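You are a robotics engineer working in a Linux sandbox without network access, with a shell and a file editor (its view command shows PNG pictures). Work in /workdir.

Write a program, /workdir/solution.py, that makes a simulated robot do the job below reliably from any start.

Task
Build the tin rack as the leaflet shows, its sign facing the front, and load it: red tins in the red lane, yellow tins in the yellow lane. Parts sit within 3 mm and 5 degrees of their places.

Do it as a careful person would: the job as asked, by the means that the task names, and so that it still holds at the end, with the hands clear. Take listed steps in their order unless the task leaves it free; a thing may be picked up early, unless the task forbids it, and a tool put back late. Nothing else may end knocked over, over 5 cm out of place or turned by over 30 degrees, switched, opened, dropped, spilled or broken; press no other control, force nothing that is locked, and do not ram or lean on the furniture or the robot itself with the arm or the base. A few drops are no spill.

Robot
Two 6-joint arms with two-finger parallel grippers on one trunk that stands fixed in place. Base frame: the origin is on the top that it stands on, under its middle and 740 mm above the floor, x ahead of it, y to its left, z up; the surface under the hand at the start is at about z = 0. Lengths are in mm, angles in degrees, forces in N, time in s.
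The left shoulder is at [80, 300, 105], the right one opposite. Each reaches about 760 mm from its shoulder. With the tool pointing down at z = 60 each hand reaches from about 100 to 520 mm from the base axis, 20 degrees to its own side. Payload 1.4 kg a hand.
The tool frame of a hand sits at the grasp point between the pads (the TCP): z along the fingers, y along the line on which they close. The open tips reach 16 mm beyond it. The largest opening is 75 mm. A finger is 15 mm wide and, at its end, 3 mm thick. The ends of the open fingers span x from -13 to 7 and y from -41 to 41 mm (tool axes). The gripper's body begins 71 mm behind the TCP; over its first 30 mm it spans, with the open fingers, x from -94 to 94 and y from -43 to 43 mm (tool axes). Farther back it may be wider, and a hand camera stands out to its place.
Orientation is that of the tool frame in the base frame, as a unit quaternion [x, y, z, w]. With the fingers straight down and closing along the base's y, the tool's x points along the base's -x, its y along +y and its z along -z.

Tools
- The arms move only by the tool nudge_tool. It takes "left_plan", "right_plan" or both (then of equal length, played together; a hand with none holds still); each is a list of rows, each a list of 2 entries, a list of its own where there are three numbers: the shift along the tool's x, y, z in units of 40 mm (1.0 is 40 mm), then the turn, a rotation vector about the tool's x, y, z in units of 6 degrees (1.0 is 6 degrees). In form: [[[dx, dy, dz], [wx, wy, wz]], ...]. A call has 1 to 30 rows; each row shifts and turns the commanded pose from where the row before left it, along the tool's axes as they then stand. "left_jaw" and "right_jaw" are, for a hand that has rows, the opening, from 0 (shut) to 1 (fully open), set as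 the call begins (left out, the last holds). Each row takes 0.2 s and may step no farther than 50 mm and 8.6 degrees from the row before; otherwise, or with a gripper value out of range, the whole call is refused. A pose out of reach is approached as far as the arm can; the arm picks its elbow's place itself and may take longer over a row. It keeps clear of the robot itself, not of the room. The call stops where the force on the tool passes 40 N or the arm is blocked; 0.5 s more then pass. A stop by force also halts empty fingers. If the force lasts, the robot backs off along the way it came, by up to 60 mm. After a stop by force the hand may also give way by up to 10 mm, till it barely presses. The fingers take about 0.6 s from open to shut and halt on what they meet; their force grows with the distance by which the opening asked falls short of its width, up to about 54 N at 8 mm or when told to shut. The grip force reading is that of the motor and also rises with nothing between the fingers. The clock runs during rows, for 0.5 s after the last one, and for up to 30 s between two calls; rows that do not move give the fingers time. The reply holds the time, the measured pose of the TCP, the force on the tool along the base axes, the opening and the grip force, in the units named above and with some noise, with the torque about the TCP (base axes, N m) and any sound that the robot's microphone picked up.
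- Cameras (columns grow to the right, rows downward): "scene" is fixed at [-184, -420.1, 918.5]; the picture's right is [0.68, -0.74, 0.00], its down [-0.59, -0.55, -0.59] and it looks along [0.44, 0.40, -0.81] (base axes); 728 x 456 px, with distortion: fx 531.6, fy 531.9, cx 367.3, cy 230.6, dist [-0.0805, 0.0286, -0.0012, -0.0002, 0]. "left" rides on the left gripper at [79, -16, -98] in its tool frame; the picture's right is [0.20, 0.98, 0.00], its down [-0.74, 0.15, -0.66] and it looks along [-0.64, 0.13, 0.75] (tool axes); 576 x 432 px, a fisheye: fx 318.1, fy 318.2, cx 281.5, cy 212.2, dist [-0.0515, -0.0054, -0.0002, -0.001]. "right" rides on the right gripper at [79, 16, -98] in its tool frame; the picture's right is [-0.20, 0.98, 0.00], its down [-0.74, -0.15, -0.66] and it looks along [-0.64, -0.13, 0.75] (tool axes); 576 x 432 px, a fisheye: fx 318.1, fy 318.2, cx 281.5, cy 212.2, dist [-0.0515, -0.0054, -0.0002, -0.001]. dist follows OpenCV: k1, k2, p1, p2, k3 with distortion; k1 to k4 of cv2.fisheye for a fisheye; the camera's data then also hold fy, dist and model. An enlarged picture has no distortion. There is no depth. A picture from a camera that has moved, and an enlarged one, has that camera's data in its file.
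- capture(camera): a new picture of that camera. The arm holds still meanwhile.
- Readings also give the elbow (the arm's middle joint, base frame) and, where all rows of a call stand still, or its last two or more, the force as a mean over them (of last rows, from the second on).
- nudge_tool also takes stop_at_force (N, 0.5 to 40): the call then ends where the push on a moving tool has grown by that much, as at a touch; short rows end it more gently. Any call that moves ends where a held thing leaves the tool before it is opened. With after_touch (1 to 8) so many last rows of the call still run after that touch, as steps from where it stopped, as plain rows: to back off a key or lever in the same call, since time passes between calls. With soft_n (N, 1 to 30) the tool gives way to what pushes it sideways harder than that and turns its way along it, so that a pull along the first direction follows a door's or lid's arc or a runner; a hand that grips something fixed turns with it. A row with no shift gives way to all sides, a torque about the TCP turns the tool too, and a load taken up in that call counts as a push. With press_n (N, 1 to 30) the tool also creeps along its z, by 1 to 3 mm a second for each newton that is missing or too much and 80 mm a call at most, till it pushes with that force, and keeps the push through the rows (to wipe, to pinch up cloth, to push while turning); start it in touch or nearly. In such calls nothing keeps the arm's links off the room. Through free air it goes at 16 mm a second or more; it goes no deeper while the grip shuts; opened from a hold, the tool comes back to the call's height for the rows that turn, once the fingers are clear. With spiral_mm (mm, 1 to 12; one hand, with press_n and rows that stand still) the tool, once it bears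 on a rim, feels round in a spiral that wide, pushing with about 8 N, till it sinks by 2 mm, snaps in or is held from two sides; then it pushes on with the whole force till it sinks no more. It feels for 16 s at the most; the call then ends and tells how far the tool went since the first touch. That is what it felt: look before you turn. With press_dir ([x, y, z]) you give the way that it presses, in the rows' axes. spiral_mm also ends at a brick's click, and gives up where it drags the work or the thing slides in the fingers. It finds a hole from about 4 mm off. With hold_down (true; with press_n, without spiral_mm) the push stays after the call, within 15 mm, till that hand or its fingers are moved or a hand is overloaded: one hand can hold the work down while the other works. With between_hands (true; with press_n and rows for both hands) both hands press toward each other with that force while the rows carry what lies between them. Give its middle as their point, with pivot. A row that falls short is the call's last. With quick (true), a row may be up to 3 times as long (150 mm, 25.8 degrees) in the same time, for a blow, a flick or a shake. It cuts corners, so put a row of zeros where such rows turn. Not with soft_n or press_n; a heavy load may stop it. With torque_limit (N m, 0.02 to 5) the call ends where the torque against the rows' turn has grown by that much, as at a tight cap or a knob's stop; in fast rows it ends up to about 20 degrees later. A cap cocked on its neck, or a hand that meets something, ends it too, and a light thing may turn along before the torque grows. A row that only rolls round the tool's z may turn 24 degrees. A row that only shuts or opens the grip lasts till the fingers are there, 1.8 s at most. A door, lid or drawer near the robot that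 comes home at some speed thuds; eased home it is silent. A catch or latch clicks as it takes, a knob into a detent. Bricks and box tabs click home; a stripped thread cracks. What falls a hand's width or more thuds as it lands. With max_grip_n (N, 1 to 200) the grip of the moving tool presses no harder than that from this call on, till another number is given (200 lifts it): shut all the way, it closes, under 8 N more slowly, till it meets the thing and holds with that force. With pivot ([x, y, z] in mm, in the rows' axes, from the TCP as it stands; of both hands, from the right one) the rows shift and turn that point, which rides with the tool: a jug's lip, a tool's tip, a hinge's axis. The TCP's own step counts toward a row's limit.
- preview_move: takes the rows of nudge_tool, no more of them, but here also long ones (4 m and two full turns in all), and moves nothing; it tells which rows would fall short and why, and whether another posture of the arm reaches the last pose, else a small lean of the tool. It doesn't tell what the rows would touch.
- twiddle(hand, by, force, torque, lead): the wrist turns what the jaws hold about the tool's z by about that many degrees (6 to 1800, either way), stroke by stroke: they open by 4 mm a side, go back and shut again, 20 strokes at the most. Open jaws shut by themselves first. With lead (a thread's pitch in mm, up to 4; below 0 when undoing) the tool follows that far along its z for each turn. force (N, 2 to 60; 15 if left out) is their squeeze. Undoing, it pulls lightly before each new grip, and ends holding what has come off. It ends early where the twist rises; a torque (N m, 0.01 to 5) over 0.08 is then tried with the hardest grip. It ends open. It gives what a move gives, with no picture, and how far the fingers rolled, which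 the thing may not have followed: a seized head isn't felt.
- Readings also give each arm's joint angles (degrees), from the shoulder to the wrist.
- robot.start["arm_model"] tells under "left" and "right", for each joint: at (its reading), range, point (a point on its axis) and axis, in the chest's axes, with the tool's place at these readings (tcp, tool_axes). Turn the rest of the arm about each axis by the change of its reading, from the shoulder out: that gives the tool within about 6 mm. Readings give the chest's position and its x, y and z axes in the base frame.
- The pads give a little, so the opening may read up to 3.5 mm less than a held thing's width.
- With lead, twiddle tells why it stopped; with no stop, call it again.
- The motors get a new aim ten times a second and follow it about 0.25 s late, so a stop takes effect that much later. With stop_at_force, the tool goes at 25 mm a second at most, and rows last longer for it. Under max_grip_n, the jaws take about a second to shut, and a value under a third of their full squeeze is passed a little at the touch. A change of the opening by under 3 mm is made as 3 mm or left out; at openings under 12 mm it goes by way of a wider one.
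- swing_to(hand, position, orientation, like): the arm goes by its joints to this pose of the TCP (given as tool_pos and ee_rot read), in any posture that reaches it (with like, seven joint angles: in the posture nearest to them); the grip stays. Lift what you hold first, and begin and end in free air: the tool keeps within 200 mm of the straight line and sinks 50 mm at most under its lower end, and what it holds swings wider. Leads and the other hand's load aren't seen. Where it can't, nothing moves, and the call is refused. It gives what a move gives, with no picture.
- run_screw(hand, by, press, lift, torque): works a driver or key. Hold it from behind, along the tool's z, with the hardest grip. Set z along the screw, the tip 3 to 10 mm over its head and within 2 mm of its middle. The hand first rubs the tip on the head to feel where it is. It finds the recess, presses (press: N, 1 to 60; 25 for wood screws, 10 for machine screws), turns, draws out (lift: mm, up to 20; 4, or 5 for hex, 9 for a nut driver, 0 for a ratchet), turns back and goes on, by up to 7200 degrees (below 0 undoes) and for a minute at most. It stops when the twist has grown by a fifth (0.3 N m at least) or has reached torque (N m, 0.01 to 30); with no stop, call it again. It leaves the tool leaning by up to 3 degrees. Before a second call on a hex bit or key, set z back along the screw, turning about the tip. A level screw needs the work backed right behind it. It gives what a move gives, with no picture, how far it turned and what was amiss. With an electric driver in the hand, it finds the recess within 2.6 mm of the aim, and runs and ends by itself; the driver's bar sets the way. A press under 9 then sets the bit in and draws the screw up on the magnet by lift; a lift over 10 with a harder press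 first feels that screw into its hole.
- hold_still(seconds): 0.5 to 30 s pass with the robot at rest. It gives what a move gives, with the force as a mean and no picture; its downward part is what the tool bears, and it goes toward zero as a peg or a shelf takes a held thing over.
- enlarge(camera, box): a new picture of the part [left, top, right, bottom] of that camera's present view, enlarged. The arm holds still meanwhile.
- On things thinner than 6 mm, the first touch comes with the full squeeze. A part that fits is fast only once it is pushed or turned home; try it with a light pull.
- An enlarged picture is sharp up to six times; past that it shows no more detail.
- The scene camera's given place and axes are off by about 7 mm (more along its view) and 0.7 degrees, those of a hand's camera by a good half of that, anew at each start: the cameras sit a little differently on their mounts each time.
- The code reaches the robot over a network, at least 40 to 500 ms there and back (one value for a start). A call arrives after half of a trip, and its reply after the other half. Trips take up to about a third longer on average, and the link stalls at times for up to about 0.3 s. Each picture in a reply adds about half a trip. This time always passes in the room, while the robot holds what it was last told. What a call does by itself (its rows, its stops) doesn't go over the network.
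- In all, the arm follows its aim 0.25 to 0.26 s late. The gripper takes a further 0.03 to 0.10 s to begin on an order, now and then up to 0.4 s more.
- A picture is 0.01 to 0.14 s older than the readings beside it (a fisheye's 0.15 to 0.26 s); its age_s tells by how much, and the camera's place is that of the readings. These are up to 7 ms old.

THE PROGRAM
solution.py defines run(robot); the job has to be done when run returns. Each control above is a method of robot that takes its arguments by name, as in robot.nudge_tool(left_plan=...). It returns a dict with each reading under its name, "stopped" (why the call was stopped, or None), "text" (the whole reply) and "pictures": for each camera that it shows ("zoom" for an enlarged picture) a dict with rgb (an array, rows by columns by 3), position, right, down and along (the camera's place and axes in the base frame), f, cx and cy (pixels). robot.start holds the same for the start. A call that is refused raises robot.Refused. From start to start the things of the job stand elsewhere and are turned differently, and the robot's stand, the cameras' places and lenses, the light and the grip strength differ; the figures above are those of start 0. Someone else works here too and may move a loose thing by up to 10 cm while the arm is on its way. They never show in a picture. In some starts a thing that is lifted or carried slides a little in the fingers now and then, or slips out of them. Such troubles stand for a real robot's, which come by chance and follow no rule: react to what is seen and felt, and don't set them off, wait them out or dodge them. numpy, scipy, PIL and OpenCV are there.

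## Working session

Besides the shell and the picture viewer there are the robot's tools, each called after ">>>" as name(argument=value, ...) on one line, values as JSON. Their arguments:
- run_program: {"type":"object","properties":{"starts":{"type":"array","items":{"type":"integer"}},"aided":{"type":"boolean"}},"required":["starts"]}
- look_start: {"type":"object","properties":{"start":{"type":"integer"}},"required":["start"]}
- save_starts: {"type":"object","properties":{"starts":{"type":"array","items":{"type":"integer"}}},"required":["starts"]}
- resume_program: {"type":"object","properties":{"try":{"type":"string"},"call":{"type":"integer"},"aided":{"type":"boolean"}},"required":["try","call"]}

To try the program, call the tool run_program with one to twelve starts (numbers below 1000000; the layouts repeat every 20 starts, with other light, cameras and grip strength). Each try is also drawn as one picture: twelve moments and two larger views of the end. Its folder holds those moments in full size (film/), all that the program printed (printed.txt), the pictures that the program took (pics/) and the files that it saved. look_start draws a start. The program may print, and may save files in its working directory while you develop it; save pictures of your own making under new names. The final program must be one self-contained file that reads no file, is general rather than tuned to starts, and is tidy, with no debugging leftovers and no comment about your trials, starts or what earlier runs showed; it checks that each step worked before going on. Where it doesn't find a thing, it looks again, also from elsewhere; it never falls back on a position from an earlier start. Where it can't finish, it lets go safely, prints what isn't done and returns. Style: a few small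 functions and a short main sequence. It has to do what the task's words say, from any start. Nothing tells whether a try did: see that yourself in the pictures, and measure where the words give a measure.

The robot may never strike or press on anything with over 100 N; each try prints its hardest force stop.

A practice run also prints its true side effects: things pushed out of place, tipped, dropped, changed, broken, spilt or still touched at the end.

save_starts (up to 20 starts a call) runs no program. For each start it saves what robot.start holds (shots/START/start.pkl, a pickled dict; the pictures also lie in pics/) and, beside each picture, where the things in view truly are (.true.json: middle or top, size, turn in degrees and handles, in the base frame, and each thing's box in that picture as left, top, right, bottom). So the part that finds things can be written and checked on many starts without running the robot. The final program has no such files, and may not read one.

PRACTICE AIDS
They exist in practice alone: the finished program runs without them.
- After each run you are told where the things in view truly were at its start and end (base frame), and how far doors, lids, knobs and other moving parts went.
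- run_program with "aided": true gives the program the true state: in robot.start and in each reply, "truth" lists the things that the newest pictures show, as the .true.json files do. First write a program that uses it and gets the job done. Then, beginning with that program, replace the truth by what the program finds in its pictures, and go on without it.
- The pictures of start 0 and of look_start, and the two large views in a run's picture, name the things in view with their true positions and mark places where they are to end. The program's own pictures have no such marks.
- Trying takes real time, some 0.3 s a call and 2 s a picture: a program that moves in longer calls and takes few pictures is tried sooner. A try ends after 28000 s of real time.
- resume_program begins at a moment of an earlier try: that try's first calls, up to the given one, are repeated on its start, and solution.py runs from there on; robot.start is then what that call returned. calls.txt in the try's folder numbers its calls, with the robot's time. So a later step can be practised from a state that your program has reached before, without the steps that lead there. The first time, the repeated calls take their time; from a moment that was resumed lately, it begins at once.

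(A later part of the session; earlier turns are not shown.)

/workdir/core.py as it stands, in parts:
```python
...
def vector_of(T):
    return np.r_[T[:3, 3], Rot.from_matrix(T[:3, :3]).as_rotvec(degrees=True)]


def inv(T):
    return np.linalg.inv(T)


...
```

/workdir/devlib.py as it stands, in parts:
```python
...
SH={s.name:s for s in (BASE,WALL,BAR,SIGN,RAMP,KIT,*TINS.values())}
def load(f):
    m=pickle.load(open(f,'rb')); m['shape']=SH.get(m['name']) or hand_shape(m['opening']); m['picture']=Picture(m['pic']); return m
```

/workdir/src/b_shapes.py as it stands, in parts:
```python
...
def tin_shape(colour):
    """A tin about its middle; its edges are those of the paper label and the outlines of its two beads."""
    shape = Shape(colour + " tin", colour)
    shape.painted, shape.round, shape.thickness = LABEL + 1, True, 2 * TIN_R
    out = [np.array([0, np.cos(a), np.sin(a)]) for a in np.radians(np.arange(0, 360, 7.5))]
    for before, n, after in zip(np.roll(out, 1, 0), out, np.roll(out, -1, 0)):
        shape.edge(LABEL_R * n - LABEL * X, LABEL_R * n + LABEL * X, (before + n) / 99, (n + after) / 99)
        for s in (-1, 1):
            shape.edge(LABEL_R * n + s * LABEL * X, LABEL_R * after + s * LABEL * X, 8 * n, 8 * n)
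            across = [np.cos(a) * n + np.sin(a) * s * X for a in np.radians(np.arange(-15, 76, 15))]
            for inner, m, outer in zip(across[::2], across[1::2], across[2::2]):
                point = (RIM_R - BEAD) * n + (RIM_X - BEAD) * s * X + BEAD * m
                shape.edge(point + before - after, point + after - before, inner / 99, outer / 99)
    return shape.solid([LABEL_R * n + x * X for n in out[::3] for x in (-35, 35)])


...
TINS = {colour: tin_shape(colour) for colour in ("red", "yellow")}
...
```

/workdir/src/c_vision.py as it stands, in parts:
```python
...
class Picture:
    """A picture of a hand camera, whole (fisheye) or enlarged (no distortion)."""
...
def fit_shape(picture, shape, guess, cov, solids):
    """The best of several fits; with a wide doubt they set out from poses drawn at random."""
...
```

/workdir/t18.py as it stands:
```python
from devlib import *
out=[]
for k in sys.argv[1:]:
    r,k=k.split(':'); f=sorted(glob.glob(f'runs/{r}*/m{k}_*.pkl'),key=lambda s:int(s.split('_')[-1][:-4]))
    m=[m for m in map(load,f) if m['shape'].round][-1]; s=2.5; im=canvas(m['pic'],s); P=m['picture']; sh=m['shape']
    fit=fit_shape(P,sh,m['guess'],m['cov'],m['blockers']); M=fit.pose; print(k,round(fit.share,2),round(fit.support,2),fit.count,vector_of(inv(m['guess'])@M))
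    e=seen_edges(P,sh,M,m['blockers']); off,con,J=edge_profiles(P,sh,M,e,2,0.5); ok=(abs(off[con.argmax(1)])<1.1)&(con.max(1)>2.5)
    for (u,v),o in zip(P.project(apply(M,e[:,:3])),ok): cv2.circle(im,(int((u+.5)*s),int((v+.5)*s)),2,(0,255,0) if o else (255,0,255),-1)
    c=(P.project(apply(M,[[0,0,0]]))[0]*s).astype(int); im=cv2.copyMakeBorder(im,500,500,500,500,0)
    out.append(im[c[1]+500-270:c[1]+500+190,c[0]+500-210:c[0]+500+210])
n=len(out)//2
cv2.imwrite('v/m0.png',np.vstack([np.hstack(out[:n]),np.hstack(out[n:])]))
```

```bash
cd /workdir; sed -i 's|shape.edge(point + before - after, point + after - before, inner / 99, outer / 99)|shape.edge(point + before - after, point + after - before, inner / 99, outer / 99, 9.0)|' src/b_shapes.py; python3 build.py devrun.py
cat > t19.py <<'E'
from devlib import *
ms=pickle.load(open('tins.pkl','rb'))
for m in ms: m['picture']=Picture(m['pic']); m['shape']=SH[m['name']]
ms=ms[int(sys.argv[1])::2]
import copy
lab={}
for c in('red','yellow'):
    s=copy.copy(TINS[c]); s.edges=s.edges[abs(s.edges[:,0])<31]; lab[c]=s
R=[]
for m in ms:
    cov=m['cov']+np.diag([4,1,1,0,1,0.2])
    f=fit_shape(m['picture'],lab[m['shape'].colour],m['pose'],cov,m['blockers'])
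    g=fit_shape(m['picture'],m['shape'],m['pose'],cov,m['blockers'])
    d=vector_of(inv(f.pose)@g.pose); s=np.sign(inv(f.pose)[0,3])
    R.append((m['ang'],f.share,f.support,g.share,g.support,g.count,d[0]*s,abs(d[0]),abs(d[4])))
    if g.share<0.72 or abs(d[0])>1.5: print(m['f'],np.array(R[-1]))
R=np.array(R)
for lo,hi in ((0,20),(20,33),(33,45),(45,90)): w=(R[:,0]>=lo)&(R[:,0]<hi); print(w.sum(),R[w].mean(0))
E
OMP_NUM_THREADS=1 python3 t19.py 0 > /tmp/a & OMP_NUM_THREADS=1 python3 t19.py 1 > /tmp/b; wait; cat /tmp/a /tmp/b; python3 t18.py 027_start41:176 027_start43:107 027_start43:109 027_start43:111 027_start43:113 027_start41:144
```

```text
runs/027_start41/m139_0.pkl [ 19.46   0.75   0.45   0.57   0.42 118.    -3.25   3.25   0.15]
runs/027_start41/m141_0.pkl [ 52.14   0.15   0.07   0.24   0.15 120.    -2.74   2.74   0.25]
runs/027_start41/m151_6.pkl [ 20.26   0.74   0.36   0.7    0.57 107.     1.28   1.28   0.47]
runs/027_start41/m169_0.pkl [ 49.11   0.82   0.68   0.69   0.59 127.    -0.4    0.4    0.21]
runs/027_start41/m179_0.pkl [ 27.3    0.69   0.38   0.7    0.51 124.    -1.51   1.51   0.33]
runs/027_start42/m093_6.pkl [ 25.5    0.81   0.46   0.81   0.7  101.     2.1    2.1    0.03]
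runs/027_start42/m109_0.pkl [ 49.94   0.89   0.78   0.76   0.65 126.    -1.56   1.56   0.53]
runs/027_start43/m104_0.pkl [ 36.16   0.78   0.57   0.71   0.4  110.     1.85   1.85   0.26]
runs/027_start43/m106_6.pkl [ 23.73   0.76   0.55   0.73   0.59 100.     1.58   1.58   0.87]
runs/027_start43/m108_6.pkl [ 22.2    0.87   0.61   0.8    0.61 103.     3.86   3.86   1.  ]
runs/027_start43/m110_6.pkl [ 17.48   0.79   0.61   0.75   0.63 111.     5.13   5.13   0.62]
runs/027_start43/m112_6.pkl [17.81  0.36  0.21  0.46  0.33 99.   -2.87  2.87  1.14]
runs/027_start43/m114_6.pkl [11.45  0.9   0.83  0.75  0.55 99.    2.32  2.32  0.34]
runs/027_start43/m116_6.pkl [11.33  0.    0.    0.73  0.5  98.    1.8   1.8   0.29]
runs/027_start43/m118_6.pkl [ 11.87   0.95   0.78   0.68   0.5   87.   -25.22  25.22   0.33]
6 [ 14.9    0.63   0.48   0.66   0.49 102.    -3.68   6.76   0.48]
14 [26.51  0.82  0.57  0.78  0.64 98.21  0.52  0.95  0.26]
27 [ 38.74   0.89   0.75   0.81   0.67 100.22   0.14   0.4    0.15]
21 [ 54.86   0.88   0.75   0.79   0.64 111.81  -0.36   0.49   0.35]
runs/025_start35/m090_0.pkl [ 50.51   0.82   0.62   0.7    0.49 128.    -0.68   0.68   0.25]
runs/027_start41/m140_0.pkl [ 13.47   0.03   0.02   0.15   0.08 103.    -1.23   1.23   0.3 ]
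runs/027_start41/m144_0.pkl [ 32.99   0.71   0.57   0.68   0.48 116.    -0.09   0.09   0.32]
runs/027_start41/m168_6.pkl [51.15  0.73  0.49  0.66  0.47 80.    0.17  0.17  0.22]
runs/027_start41/m176_0.pkl [ 27.32   0.68   0.45   0.6    0.39 121.    -0.68   0.68   0.43]
runs/027_start41/m178_0.pkl [ 34.53   0.89   0.69   0.75   0.51 124.    -1.78   1.78   0.5 ]
runs/027_start42/m094_6.pkl [ 25.52   0.81   0.47   0.78   0.69 101.     2.45   2.45   0.12]
runs/027_start42/m102_6.pkl [50.08  0.63  0.33  0.59  0.37 85.    0.02  0.02  0.33]
runs/027_start43/m105_0.pkl [ 29.95   0.75   0.6    0.74   0.56 106.    -2.08   2.08   0.72]
runs/027_start43/m107_6.pkl [ 23.8    0.79   0.62   0.73   0.59 100.     2.58   2.58   1.09]
runs/027_start43/m109_6.pkl [ 22.07   0.69   0.51   0.81   0.69 110.     4.02   4.02   2.25]
runs/027_start43/m111_6.pkl [17.86  0.27  0.19  0.34  0.22 99.    0.29  0.29  0.73]
runs/027_start43/m113_6.pkl [11.22  0.    0.    0.74  0.55 99.    2.47  2.47  0.24]
runs/027_start43/m115_6.pkl [11.25  0.8   0.48  0.71  0.42 98.    6.52  6.52  0.2 ]
runs/027_start43/m117_6.pkl [ 11.03   1.     1.     0.68   0.48  90.   -16.81  16.81   0.15]
5 [12.97  0.42  0.34  0.52  0.35 97.8  -1.75  5.46  0.32]
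17 [ 27.12   0.78   0.57   0.76   0.61 100.     0.53   0.91   0.45]
20 [ 39.59   0.9    0.75   0.81   0.67 105.3    0.06   0.36   0.13]
25 [ 53.92   0.89   0.75   0.8    0.65 105.64  -0.05   0.29   0.26]
176 0.45 0.19 121 [-0.84 -0.34  0.02  0.    0.12  0.19]
107 0.74 0.58 100 [ 2.82 -0.17  0.09 -0.01 -0.34 -0.37]
109 0.79 0.63 96 [ 3.53 -0.11  0.84 -0.01 -5.02 -0.26]
111 0.75 0.58 48 [  6.73   0.05   1.5    0.02 -10.58   0.02]
113 0.71 0.53 48 [ 7.02  0.06 -4.05 -0.02 -6.49  0.03]
144 0.6 0.34 115 [-0.22  0.34 -0.79 -0.21  0.05  0.05]
```

View /workdir/v/m0.png

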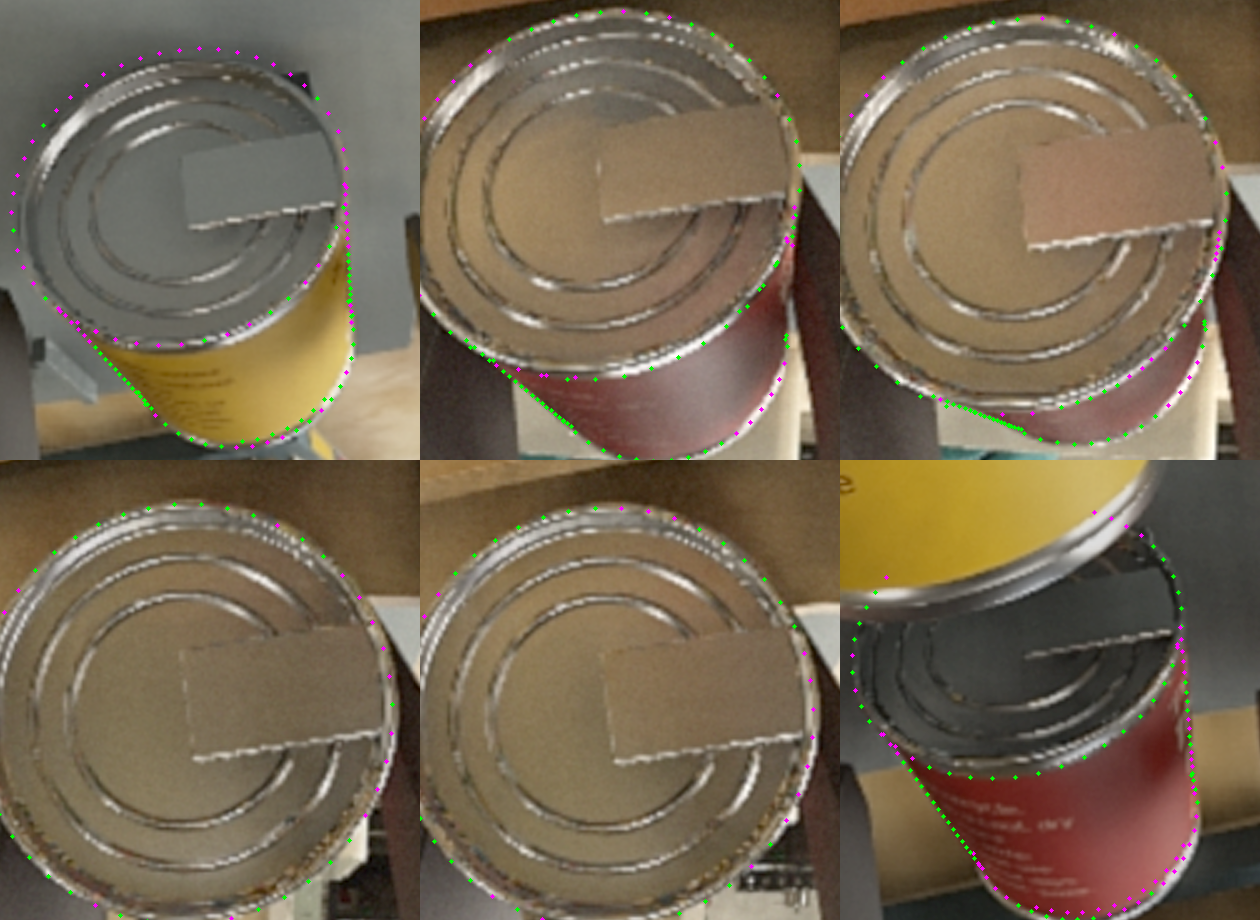

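```bash
cd /workdir; wc -l src/*
```

```text
  101 src/a_geom.py
  184 src/b_shapes.py
  198 src/c_vision.py
  104 src/d_world.py
  179 src/e_arm.py
  123 src/f_plan.py
  130 src/g_look.py
  267 src/h_grip.py
  151 src/i_job.py
 1437 total
```

```bash
cd /workdir; cat src/a_geom.py src/b_shapes.py
```

```text
from collections import namedtuple
from contextlib import suppress
from functools import lru_cache, partial
from itertools import islice, product

import cv2
import numpy as np
from scipy.linalg import block_diag, eigh
from scipy.sparse.csgraph import dijkstra
from scipy.spatial import ConvexHull
from scipy.spatial.distance import cdist
from scipy.spatial.transform import Rotation as Rot

X, Y, Z = np.eye(3)


def shift(x=0.0, y=0.0, z=0.0):
    T = np.eye(4)
    T[:3, 3] = x, y, z
    return T


def turn(axis, degrees):
    T = np.eye(4)
    T[:3, :3] = cv2.Rodrigues(np.radians(degrees) * np.asarray(axis, float))[0]
    return T


def pose_of(v):
    """Pose from [x, y, z in mm, rotation vector in degrees]."""
    return shift(*v[:3]) @ turn(v[3:6], 1.0)


def vector_of(T):
    return np.r_[T[:3, 3], Rot.from_matrix(T[:3, :3]).as_rotvec(degrees=True)]


def inv(T):
    return np.linalg.inv(T)


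def apply(T, points):
    return np.asarray(points, float) @ T[:3, :3].T + T[:3, 3]


def heading(T):
    return np.degrees(np.arctan2(T[1, 0], T[0, 0]))


def wrap(degrees):
    return (degrees + 180.0) % 360.0 - 180.0


def blend(A, B, s):
    """The pose a share s of the way from A to B."""
    return A @ pose_of(s * vector_of(inv(A) @ B))


DOWN = turn(Y, 180)
SHOULDER = {"left": np.array([60.0, 300.0, 105.0]), "right": np.array([60.0, -300.0, 105.0])}
SHOULDER_OUT, UPPER_ARM, FOREARM, FOREARM_BEND, WRIST = 20.0, 264.05, 252.2, 13.75, 74.0
HAND = np.array([44.0, 0.0, 166.3])
LIMITS = np.array([[-140, 140], [-88, 118], [28, 175], [-88, 88], [-88, 88], [-118, 118]], float)


def links(side, q):
    """The frames after each joint; the last is the tool's."""
    steps = [shift(*SHOULDER[side]) @ turn(Z, q[0]),
             shift(x=SHOULDER_OUT) @ turn(Y, q[1]),
             shift(z=UPPER_ARM) @ turn(Y, q[2] - FOREARM_BEND),
             shift(z=FOREARM) @ turn(Y, q[3] + FOREARM_BEND - 180),
             shift(z=-WRIST) @ turn(X, q[4]),
             turn(Z, q[5]) @ DOWN @ shift(*HAND)]
    for i in range(1, 6):
        steps[i] = steps[i - 1] @ steps[i]
    return steps


def tool_at(side, q):
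    return links(side, q)[-1]


def joints_for(side, T):
    """Joint angles that give the tool pose T, and the degrees left to the nearest limit."""
    w = apply(T, -HAND) - SHOULDER[side]
    yaw = np.degrees(np.arctan2(w[1], w[0]))
    M = turn(Z, -yaw) @ T @ DOWN
    pitch, roll = np.arctan2(M[0, 2], M[2, 2]), np.arcsin(np.clip(-M[1, 2], -1, 1))
    spin = np.arctan2(M[1, 0], M[1, 1])
    r = np.hypot(w[0], w[1]) + WRIST * np.sin(pitch) - SHOULDER_OUT
    h = w[2] + WRIST * np.cos(pitch)
    c = (r * r + h * h - UPPER_ARM ** 2 - FOREARM ** 2) / (2 * UPPER_ARM * FOREARM)
    bend = np.arccos(np.clip(c, -1, 1))
    lean = np.arctan2(r, h) - np.arctan2(FOREARM * np.sin(bend), UPPER_ARM + FOREARM * np.cos(bend))
    lean, bend, pitch, roll, spin = np.degrees([lean, bend, pitch, roll, spin])
    q = np.array([yaw, lean, bend + FOREARM_BEND, pitch + 180 - lean - bend - FOREARM_BEND, roll, spin])
    return q, room_of(q)


def room_of(q):
    return min((q - LIMITS[:, 0]).min(), (LIMITS[:, 1] - q).min())


# ---------------------------------------------------------------- shapes of the parts

def hull(points):
    """The bounding planes (outward normal, offset) of the convex solid round the points."""
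    return np.unique(ConvexHull(points).equations.round(5), axis=0)


def corners(xs, ys, zs):
    return np.array([(x, y, z) for x in xs for y in ys for z in zs], float)


def dots(a, b, step):
    n = max(1, int(np.linalg.norm(np.subtract(b, a)) / step))
    return a + (np.arange(n)[:, None] + 0.5) / n * np.subtract(b, a)


class Shape:
    """A thing in its own frame: x along its length, z up.

    edges: rows of point, direction and the normals of the two faces that meet there, each as long
    as its face is wide. solids: convex pieces. rim: points for keeping clear. painted: how far from
    its middle the faces have its colour.
    """

    def __init__(self, name, colour=None):
        self.name, self.colour, self.painted, self.round, self.thickness = name, colour, 0.0, False, 0.0
        self.edges, self.solids, self.rim = np.zeros((0, 12)), [], np.zeros((0, 3))

    def edge(self, a, b, face, other, step=3.0):
        along = np.subtract(b, a) / np.linalg.norm(np.subtract(b, a))
        self.edges = np.vstack([self.edges] + [np.r_[p, along, face, other] for p in dots(a, b, step)])

    def outline(self, x0, x1, y0, y1, z):
        ring = [(x0, y0, z), (x1, y0, z), (x1, y1, z), (x0, y1, z)]
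        for a, b in zip(ring, ring[1:] + ring[:1]):
            self.edge(a, b, 99 * Z, 99 * Z, 4.0)

    def solid(self, points):
        self.solids.append(hull(points))
        self.rim = np.vstack([self.rim, points])
        return self

    def foot(self, length, inset):
        """The tapered lowest millimetres of a part that goes into the base. Its edges count only as outlines."""
        signs = np.array([(-1, -1, 0), (1, -1, 0), (1, 1, 0), (-1, 1, 0)])
        upper = signs * (length / 2, self.thickness / 2, 0) + FOOT * Z
        lower = upper - signs * (*inset, 0) - FOOT * Z
        for i, out in enumerate((-X, -Y, X, Y)):
            taper = (FOOT * out - inset[i % 2] * Z) / 99
            self.edge(upper[i - 1], upper[i], 9 * out, taper)
            self.edge(lower[i - 1], lower[i], -Z, taper)
        return self.solid(np.vstack([upper, lower]))

    def add(self, other, at):
        self.edges = np.vstack([self.edges, other.edges + np.r_[at, np.zeros(9)]])
        self.solids += [planes @ shift(*-np.array(at)) for planes in other.solids]
        self.rim = np.vstack([self.rim, other.rim + at])


def prism(name, colour, profile, thickness, pieces):
    """A board cut to an anticlockwise profile in x and z; pieces are convex parts of that profile."""
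    shape, half = Shape(name, colour), thickness / 2 * Y
    shape.painted, shape.thickness = 0.0 if colour == "cream" else np.inf, thickness
    ring = np.array([(x, 0, z) for x, z in profile], float)
    sides = np.roll(ring, -1, 0) - ring
    faces = np.cross(Y, sides)
    for i, (a, side, face) in enumerate(zip(ring, sides, faces)):
        if np.linalg.norm(side) > 5 and not a[2] == a[2] + side[2] == FOOT:
            for s in (-1, 1):
                shape.edge(a + s * half, a + side + s * half, 25 * s * Y, face * thickness / np.linalg.norm(face))
        if a[2] != FOOT and np.cross(sides[i - 1], side)[1] < -0.5 * np.linalg.norm(side) * np.linalg.norm(sides[i - 1]):
            shape.edge(a - 0.8 * half, a + 0.8 * half, faces[i - 1], face, 2.0)
        shape.rim = np.vstack([shape.rim, dots(a - half, a + side - half, 20), dots(a + half, a + side + half, 20)])
    for piece in pieces:
        shape.solid([(x, y, z) for x, z in piece for y in (-half[1], half[1])])
    return shape


def notch(x, mouth, depth):
    """A notch with a lead-in, run through from +x to -x when it is cut downward (depth below 0)."""
    s = -np.sign(depth)
    side = [(5.3, mouth), (3.45, mouth - s * 4), (3.45, mouth + depth)]
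    return [(x + s * w, z) for w, z in side] + [(x - s * w, z) for w, z in side[::-1]]


def box2(x0, x1, z0, z1):
    return [(x0, z0), (x1, z0), (x1, z1), (x0, z1)]


def base_shape():
    shape = Shape("base", "blue").solid(corners((-100, 100), (-122, 122), (0, TOP)))
    shape.thickness = PITCH - 35.4
    shape.rim = np.vstack([corners((-100, 100), np.linspace(-122, 122, 13), (0, TOP)), corners(range(-80, 81, 20), (-122, 122), (0, TOP))])
    shape.outline(-100, 100, -122.2, 122, TOP)
    shape.outline(-70.6, 70.6, SIGN_Y - 1.8, SIGN_Y + 1.8, TOP)
    for x in (-PITCH, 0, PITCH):
        shape.outline(x - 3.4, x + 3.4, WALL_Y - 85.9, WALL_Y + 85.9, TOP)
    for x in (-PITCH / 2, PITCH / 2):
        shape.outline(x - 17.7, x + 17.7, RAMP_Y - 76.7, RAMP_Y + 76.7, TOP)
        shape.outline(x - 30.2, x + 30.2, -102.9, -76.5, TOP)
    return shape


def wall_shape():
    profile = ([(-85, FOOT), (85, FOOT), (85, TAB), (105, TAB), (105, HIGH)] + notch(NOTCH, HIGH, -12) + [(74, HIGH), (-66, LOW)]
               + notch(-NOTCH, LOW, -12) + [(-105, LOW), (-105, TAB), (-85, TAB)])
    pieces = [box2(-85, 85, FOOT, TAB + 1), box2(-105, 105, TAB, LOW), [(-66, LOW), (105, LOW - 1), (105, HIGH), (74, HIGH)]]
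    return prism("wall", "wood", profile, 6, pieces).foot(170, (1.5, 1.5))


def bar_shape():
    notches = [point for x in (-PITCH, 0, PITCH) for point in notch(x, 0, 16)]
    return prism("cross bar", "green", [(-98, 0)] + notches + [(98, 0), (98, 36), (-98, 36)], 6, [box2(-98, 98, 0, 36)])


def sign_shape():
    return prism("sign", "cream", box2(-70, 70, FOOT, 36), 3, [box2(-70, 70, FOOT, 36)]).foot(140, (1.5, 0.7))


def ramp_shape():
    profile = [(-76, FOOT), (76, FOOT), (76, RAMP_HIGH), (-76, RAMP_LOW)]
    return prism("ramp", "brown", profile, 34, [profile]).foot(152, (1.5, 1.5))


def tin_shape(colour):
    """A tin about its middle; its edges are those of the paper label and the outlines of its two beads."""
    shape = Shape(colour + " tin", colour)
    shape.painted, shape.round, shape.thickness = LABEL + 1, True, 2 * TIN_R
    out = [np.array([0, np.cos(a), np.sin(a)]) for a in np.radians(np.arange(0, 360, 7.5))]
    for before, n, after in zip(np.roll(out, 1, 0), out, np.roll(out, -1, 0)):
        shape.edge(LABEL_R * n - LABEL * X, LABEL_R * n + LABEL * X, (before + n) / 99, (n + after) / 99)
        for s in (-1, 1):
            shape.edge(LABEL_R * n + s * LABEL * X, LABEL_R * after + s * LABEL * X, 8 * n, 8 * n)
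            across = [np.cos(a) * n + np.sin(a) * s * X for a in np.radians(np.arange(-15, 76, 15))]
            for inner, m, outer in zip(across[::2], across[1::2], across[2::2]):
                point = (RIM_R - BEAD) * n + (RIM_X - BEAD) * s * X + BEAD * m
                shape.edge(point + before - after, point + after - before, inner / 99, outer / 99, 9.0)
    return shape.solid([LABEL_R * n + x * X for n in out[::3] for x in (-35, 35)])


def board_shape(loaded):
    """The parts board with its rails, bare or with the six plates standing in them."""
    shape = Shape("parts board", "green").solid(corners((-140, 140), (-135, 135), (0, BOARD)))
    shape.outline(-140, 140, -135, 135, BOARD)
    for plate, y in PLATES:
        shape.solid(corners((-60, 60), (y - 8, y + 8), (0, BOARD + (20 if plate is WALL else 12))))
        if loaded:
            shape.add(plate, (0, y, BOARD))
    return shape


@lru_cache(None)
def hand_shape(opening):
    """The gripper in the tool frame; its edges are the fingers' outlines."""
    shape = Shape("hand")
    for s in (-1, 1):
        front = [(x, s * (opening / 2 + t), z) for x, t, z in FINGER_FRONT]
        back = [(x, s * (opening / 2 + 0.7), z) for x, z in FINGER_BACK]
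        for line in (front, back):
            for a, b in zip(line, line[1:]):
                shape.edge(a, b, 0 * Z, 0 * Z, 2.5)
        cuts = [corners((x, 7), (s * opening / 2, s * (opening / 2 + t)), [z]) for x, t, z in FINGER_CUTS]
        for a, b in zip(cuts, cuts[1:]):
            shape.solid(np.vstack([a, (a + b) / 2, b]))
    shape.solid(corners((-86, -40, 8), (-50, -25, 0, 25, 50), (-68, -110)))
    shape.rim = np.vstack([shape.rim, CAMERA_BOX, corners((-80, -8), (-35, 35), (-150, -200))])
    return shape


TOP, BOARD, PITCH, WALL_Y, RAMP_Y, SIGN_Y = 21.0, 9.0, 80.0, 9.5, 5.5, -111.85
FOOT, TAB, LOW, HIGH, NOTCH = 3.0, 9.3, 59.2, 83.0, 92.0
RAMP_LOW, RAMP_HIGH, TIN_R, LABEL_R, LABEL = 16.0, 32.0, 26.5, 26.0, 30.5
RIM_R, RIM_X, BEAD = 26.5, 35.0, 1.3
FINGER_FRONT = [(6.07, 3.56, 12), (6.32, 4.8, 4), (6.58, 6.18, -5), (6.83, 7.7, -14), (7.08, 11.25, -23),
                (7.33, 14.72, -32), (7.59, 18.21, -41), (7.84, 21.69, -50)]
FINGER_BACK = [(-9.52, 12), (-14.87, 6), (-19.75, 0), (-25.05, -8), (-30.44, -16), (-37.53, -26)]
FINGER_CUTS = [(-7, 3, 16), (-20, 5.5, 0), (-29, 7.7, -14), (-48, 18, -40), (-80, 25, -68)]
CAMERA_BOX = corners((65, 95), (-30, 0, 30), (-84, -112))
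BASE, WALL, BAR, SIGN, RAMP = base_shape(), wall_shape(), bar_shape(), sign_shape(), ramp_shape()
TINS = {colour: tin_shape(colour) for colour in ("red", "yellow")}
PLATES = [(SIGN, -115), (BAR, -69), (BAR, -23), (WALL, 23), (WALL, 69), (WALL, 115)]
KIT, BARE_BOARD = board_shape(True), board_shape(False)
```

```bash
cd /workdir; cat src/c_vision.py
```

```text
# ---------------------------------------------------------------- pictures and edges

def sample(image, uv):
    uv = uv.astype(np.float32)
    return cv2.remap(image, uv[..., 0], uv[..., 1], cv2.INTER_LINEAR, borderMode=cv2.BORDER_REPLICATE)


COLOURS = {"blue": [(-1, 1, 0.06), (0, 1, -0.14)], "green": [(-1, 0, 0.12), (0, -1, 0.16)],
           "red": [(1, 0.7, 0.36)], "yellow": [(-1.5, -1, 0.42), (1, 0, 0.0)],
           "brown": [(1, 0.45, 0.12), (0, -1, 0.26), (-1, -0.7, -0.3)], "wood": [(0, -1, 0.24), (1, 0, 0.02), (0, 1, -1.2)],
           "cream": [(1, 0, -0.08), (-1, 0, -0.35), (0, 1, -0.5), (0, -1, 0.0)]}


def likeness(rgb, colour):
    """From 0 to 1, how well pixels lie within a colour's bounds on log red over green and log blue over green."""
    r, g, b = np.moveaxis(np.log(rgb + 2), -1, 0)
    inside = np.min([u * (r - g) + v * (b - g) - bound for u, v, bound in COLOURS[colour]], 0)
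    return np.clip(inside / 0.08 + 0.5, 0, 1)


class Picture:
    """A picture of a hand camera, whole (fisheye) or enlarged (no distortion)."""

    def __init__(self, data):
        self.image = cv2.GaussianBlur(data["rgb"].astype(np.float32), (0, 0), 0.7)
        self.f, self.centre = np.array([data["f"], data.get("fy", data["f"])]), np.array([data["cx"], data["cy"]])
        self.dist = data["dist"] if data.get("model") == "fisheye" else None
        self.pose = shift(*data["position"])
        self.pose[:3, :3] = Rot.from_matrix(np.c_[data["right"], data["down"], data["along"]]).as_matrix()

    def project(self, points):
        r = np.hypot(points[..., 0], points[..., 1]) + 1e-9
        a = np.minimum(np.arctan2(r, points[..., 2]), 1.4)
        radius = np.tan(a) if self.dist is None else a * np.polyval(np.r_[self.dist[::-1], 1], a * a)
        return points[..., :2] * (radius / r)[..., None] * self.f + self.centre

    def shows(self, points):
        uv = self.project(points)
        inside = (uv > 4).all(-1) & (uv < np.array(self.image.shape[1::-1]) - 5).all(-1)
        return inside & (points[..., 2] > 0.54 * np.linalg.norm(points, axis=-1))


def hidden(points, solids):
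    """Which points, in the camera's frame, lie behind one of the solids: (pose, planes, margin) each."""
    covered = np.zeros(len(points), bool)
    for T, planes, margin in solids:
        normals = planes[:, :3] @ T[:3, :3].T
        at_lens = planes[:, 3] - normals @ T[:3, 3] - margin
        slope = points @ normals.T + 1e-12
        reach = -at_lens / slope
        covered |= np.where(slope < 0, reach, 0).max(1) < np.minimum(np.where(slope > 0, reach, 1).min(1), 1)
    return covered


def facing_edges(picture, shape, M):
    """The edge samples that would show if nothing were in the way, with the shape at M in the camera's frame."""
    edges = shape.edges
    to_lens = inv(M)[:3, 3] - edges[:, :3]
    scale = picture.f[0] / (to_lens ** 2).sum(1)
    a, b = (to_lens * edges[:, 6:9]).sum(1) * scale, (to_lens * edges[:, 9:]).sum(1) * scale
    edges = edges[(a * b <= 0) | (np.minimum(a, b) > 3)]
    own = [] if shape.name == "hand" else [(M, planes, -0.4) for planes in shape.solids]
    return edges[~hidden(apply(M, edges[:, :3]), own)]


def seen_edges(picture, shape, M, solids):
    edges = facing_edges(picture, shape, M)
    edges = edges[picture.shows(apply(M, edges[:, :3]))]
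    return edges[~hidden(apply(M, edges[:, :3]), solids)]


def edge_motion(picture, M, edges):
    """Each edge sample's pixel, the way along and across it, and how a small move of the shape shifts it across."""
    points = apply(M, edges[:, :3])
    uv = picture.project(points)
    G = np.stack([picture.project(points + 0.1 * M[:3, i]) - uv for i in range(3)], -1) * 10
    along = np.einsum("nij,nj->ni", G, edges[:, 3:6])
    along /= np.linalg.norm(along, axis=1, keepdims=True) + 1e-9
    across = along[:, ::-1] * [-1, 1]
    g = np.einsum("ni,nij->nj", across, G)
    return uv, along, across, np.c_[g, np.radians(np.cross(edges[:, :3], g))]


def edge_profiles(picture, shape, M, edges, reach, step):
    """Contrast across each edge sample, counting only where the shape's colour is on the inner side."""
    uv, along, across, J = edge_motion(picture, M, edges)
    offsets = np.arange(-reach - step, reach + 1.1 * step, step)
    line = uv[:, None] + offsets[:, None] * across[:, None]
    colours = sum(sample(picture.image, line + a * along[:, None]) for a in (-1.5, 0, 1.5)) / 3
    contrast = np.linalg.norm(colours[:, 2:] - colours[:, :-2], axis=2) / (2 * step)
    if shape.painted:
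        to_lens, faces = inv(M)[:3, 3] - edges[:, :3], (edges[:, 6:9], edges[:, 9:])
        outline = (to_lens * faces[0]).sum(1) * (to_lens * faces[1]).sum(1) < 0
        outward = (J[:, :3] * sum(n / np.linalg.norm(n, axis=1, keepdims=True) for n in faces)).sum(1) * outline
        before, after = (likeness(sample(picture.image, line[:, 1:-1] + d * across[:, None]), shape.colour) for d in (-2, 2))
        coloured = np.maximum(before * (outward >= 0)[:, None], after * (outward <= 0)[:, None])
        contrast *= np.where(abs(edges[:, :1]) < shape.painted, 0.1 + 0.9 * coloured, 0.5)
    return offsets[1:-1], contrast, J


def search_pose(picture, shape, guess, cov, solids, rng):
    """The pose with the most contrast along the shape's edges, among ever closer random draws."""
    M, root, W = guess, np.linalg.cholesky(cov), inv(cov)
    for _ in range(6):
        edges = seen_edges(picture, shape, M, solids)
        edges = edges[::len(edges) // 250 + 1]
        if len(edges) < 8:
            break
        _, contrast, J = edge_profiles(picture, shape, M, edges, 60, 1.0)
        spread = np.sqrt(((J @ root) ** 2).sum(1).mean())
        if spread < 0.5:
            break
        blur = np.clip(spread / 4, 0.7, 4)
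        gain = cv2.GaussianBlur(contrast / (contrast + 8), (1, 2 * int(3 * blur) + 1)[::-1], blur)
        gain -= cv2.blur(gain, (2 * int(4 * blur) + 5, 1))
        draws = np.vstack([np.zeros(6), rng.standard_normal((3000, 6)) @ root.T])
        score = gain[np.arange(len(J)), np.clip(np.rint(draws @ J.T).astype(int) + 60, 0, 120)].mean(1)
        total = draws + vector_of(inv(guess) @ M)
        M = M @ pose_of(draws[np.argmax(score - 0.002 / blur * ((total @ W) * total).sum(1))])
        root = root @ np.linalg.cholesky(inv(np.eye(6) + root.T @ J.T @ J @ root / len(J) / (0.3 * spread) ** 2))
    return M


Fit = namedtuple("Fit", "pose information gradient share support count cover")


def refine_pose(picture, shape, M, guess, cov, solids):
    """Robust least squares from the shape's edges to the nearest edges of the picture."""
    W = inv(cov)
    for reach in (4, 3, 2, 2):
        edges = seen_edges(picture, shape, M, solids)
        if len(edges) < 8:
            return Fit(guess, np.zeros((6, 6)), np.zeros(6), 0.0, 0.0, 0, 0.0)
        offsets, contrast, J = edge_profiles(picture, shape, M, edges, reach + 1, 0.5)
        inner = contrast[:, 1:-1]
        peaks = inner * (inner >= contrast[:, :-2]) * (inner >= contrast[:, 2:])
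        k = (peaks * np.exp(-0.5 * (offsets[1:-1] / reach) ** 2)).argmax(1) + 1
        a, b, c = (contrast[np.arange(len(k)), k + i] for i in (-1, 0, 1))
        found = offsets[k] + np.clip(0.25 * (a - c) / np.minimum(a - 2 * b + c, -1e-6), -0.5, 0.5)
        strength = b / (b + 8) * (peaks.max(1) > 2.5)
        step, start = np.zeros(6), vector_of(inv(guess) @ M)
        for _ in range(6):
            w = strength / (1 + ((found - J @ step) / (0.25 * reach + 0.1)) ** 2) ** 2 / EDGE_NOISE ** 2
            H = J.T @ (J * w[:, None])
            step = np.linalg.solve(H + W, J.T @ (w * found) - W @ start)
        M = M @ pose_of(step)
    error = found - J @ step
    hits = (abs(error) < max(1, 0.3 * np.median(np.linalg.norm(J[:, :3], axis=1)))) & (strength > 0)
    floor = 1.5 * np.mean(J[:, :3] ** 2) * np.eye(6)
    support = eigh(J[hits].T @ J[hits] + floor, J.T @ J + floor, eigvals_only=True)[0]
    return Fit(M, H, J.T @ (w * error), hits.mean(), support, len(edges), len(edges) / len(facing_edges(picture, shape, M)))


def merit(fit):
    return (2 * fit.share + fit.support) / 3 * fit.cover ** 0.3


def sound(fit, least, sure=0.95):
    """Enough edges match, and either they pin the pose down in every direction or nearly all of them match."""
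    return fit.count >= 20 and fit.share >= least and (fit.support >= 0.3 or fit.share >= sure)


def fit_shape(picture, shape, guess, cov, solids):
    """The best of several fits; with a wide doubt they set out from poses drawn at random."""
    rng, fits = np.random.default_rng(0), [refine_pose(picture, shape, guess, guess, cov, solids)]
    wide = np.trace(cov[3:, 3:]) > 100
    while len(fits) < 2 or len(fits) < (24 if wide else 5) and max(min(fit.share, fit.support + 0.3) for fit in fits) < 0.86:
        start = guess @ pose_of(rng.multivariate_normal(np.zeros(6), cov)) if wide and len(fits) > 1 else guess
        found = search_pose(picture, shape, start, cov * (0.3 if wide else 1), solids, rng)
        fits.append(refine_pose(picture, shape, found, guess, cov, solids))
    return max(fits, key=merit)


def sightings(picture, camera, solids, colour, patches, level):
    """Places and headings, best first, where rectangles (y, length, width) at a height stand out in a colour."""
    xs, ys = np.arange(60, 740, 4), np.arange(-640, 700, 4)
    points = apply(inv(camera), corners(xs, ys, [level]))
    likely = likeness(sample(picture.image, picture.project(points).reshape(len(xs), -1, 2)), colour)
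    clear = (picture.shows(points) & ~hidden(points, solids)).reshape(likely.shape)
    view, near = np.where(clear, likely, 0.25).astype(np.float32), corners(*[np.arange(-180, 181, 4)] * 2, [0])
    scores = []
    for yaw in range(0, 180, 5):
        x, y, _ = apply(turn(Z, -yaw), near).T.reshape(3, 91, 91)
        outside = np.min([np.maximum(abs(x) - length / 2, abs(y - at) - width / 2) for at, length, width in patches], 0)
        inner, ring = outside <= 0, (outside > 5) & (outside < 18)
        scores.append(cv2.filter2D(view, -1, inner / inner.sum() - ring / ring.sum()))
    best, yaws, found = np.max(scores, 0), 5 * np.argmax(scores, 0), []
    while best.max() > 0.25 and len(found) < 6:
        i, j = np.unravel_index(best.argmax(), best.shape)
        found.append(shift(xs[i], ys[j]) @ turn(Z, yaws[i, j]))
        x, y, _ = abs(apply(inv(found[-1]), corners(xs, ys, [0])).T.reshape(3, *best.shape))
        best[(x < 0.7 * patches[0][1]) & (y < max(0.7 * patches[0][2], 20))] = 0
    return found


EDGE_NOISE = 0.8
```

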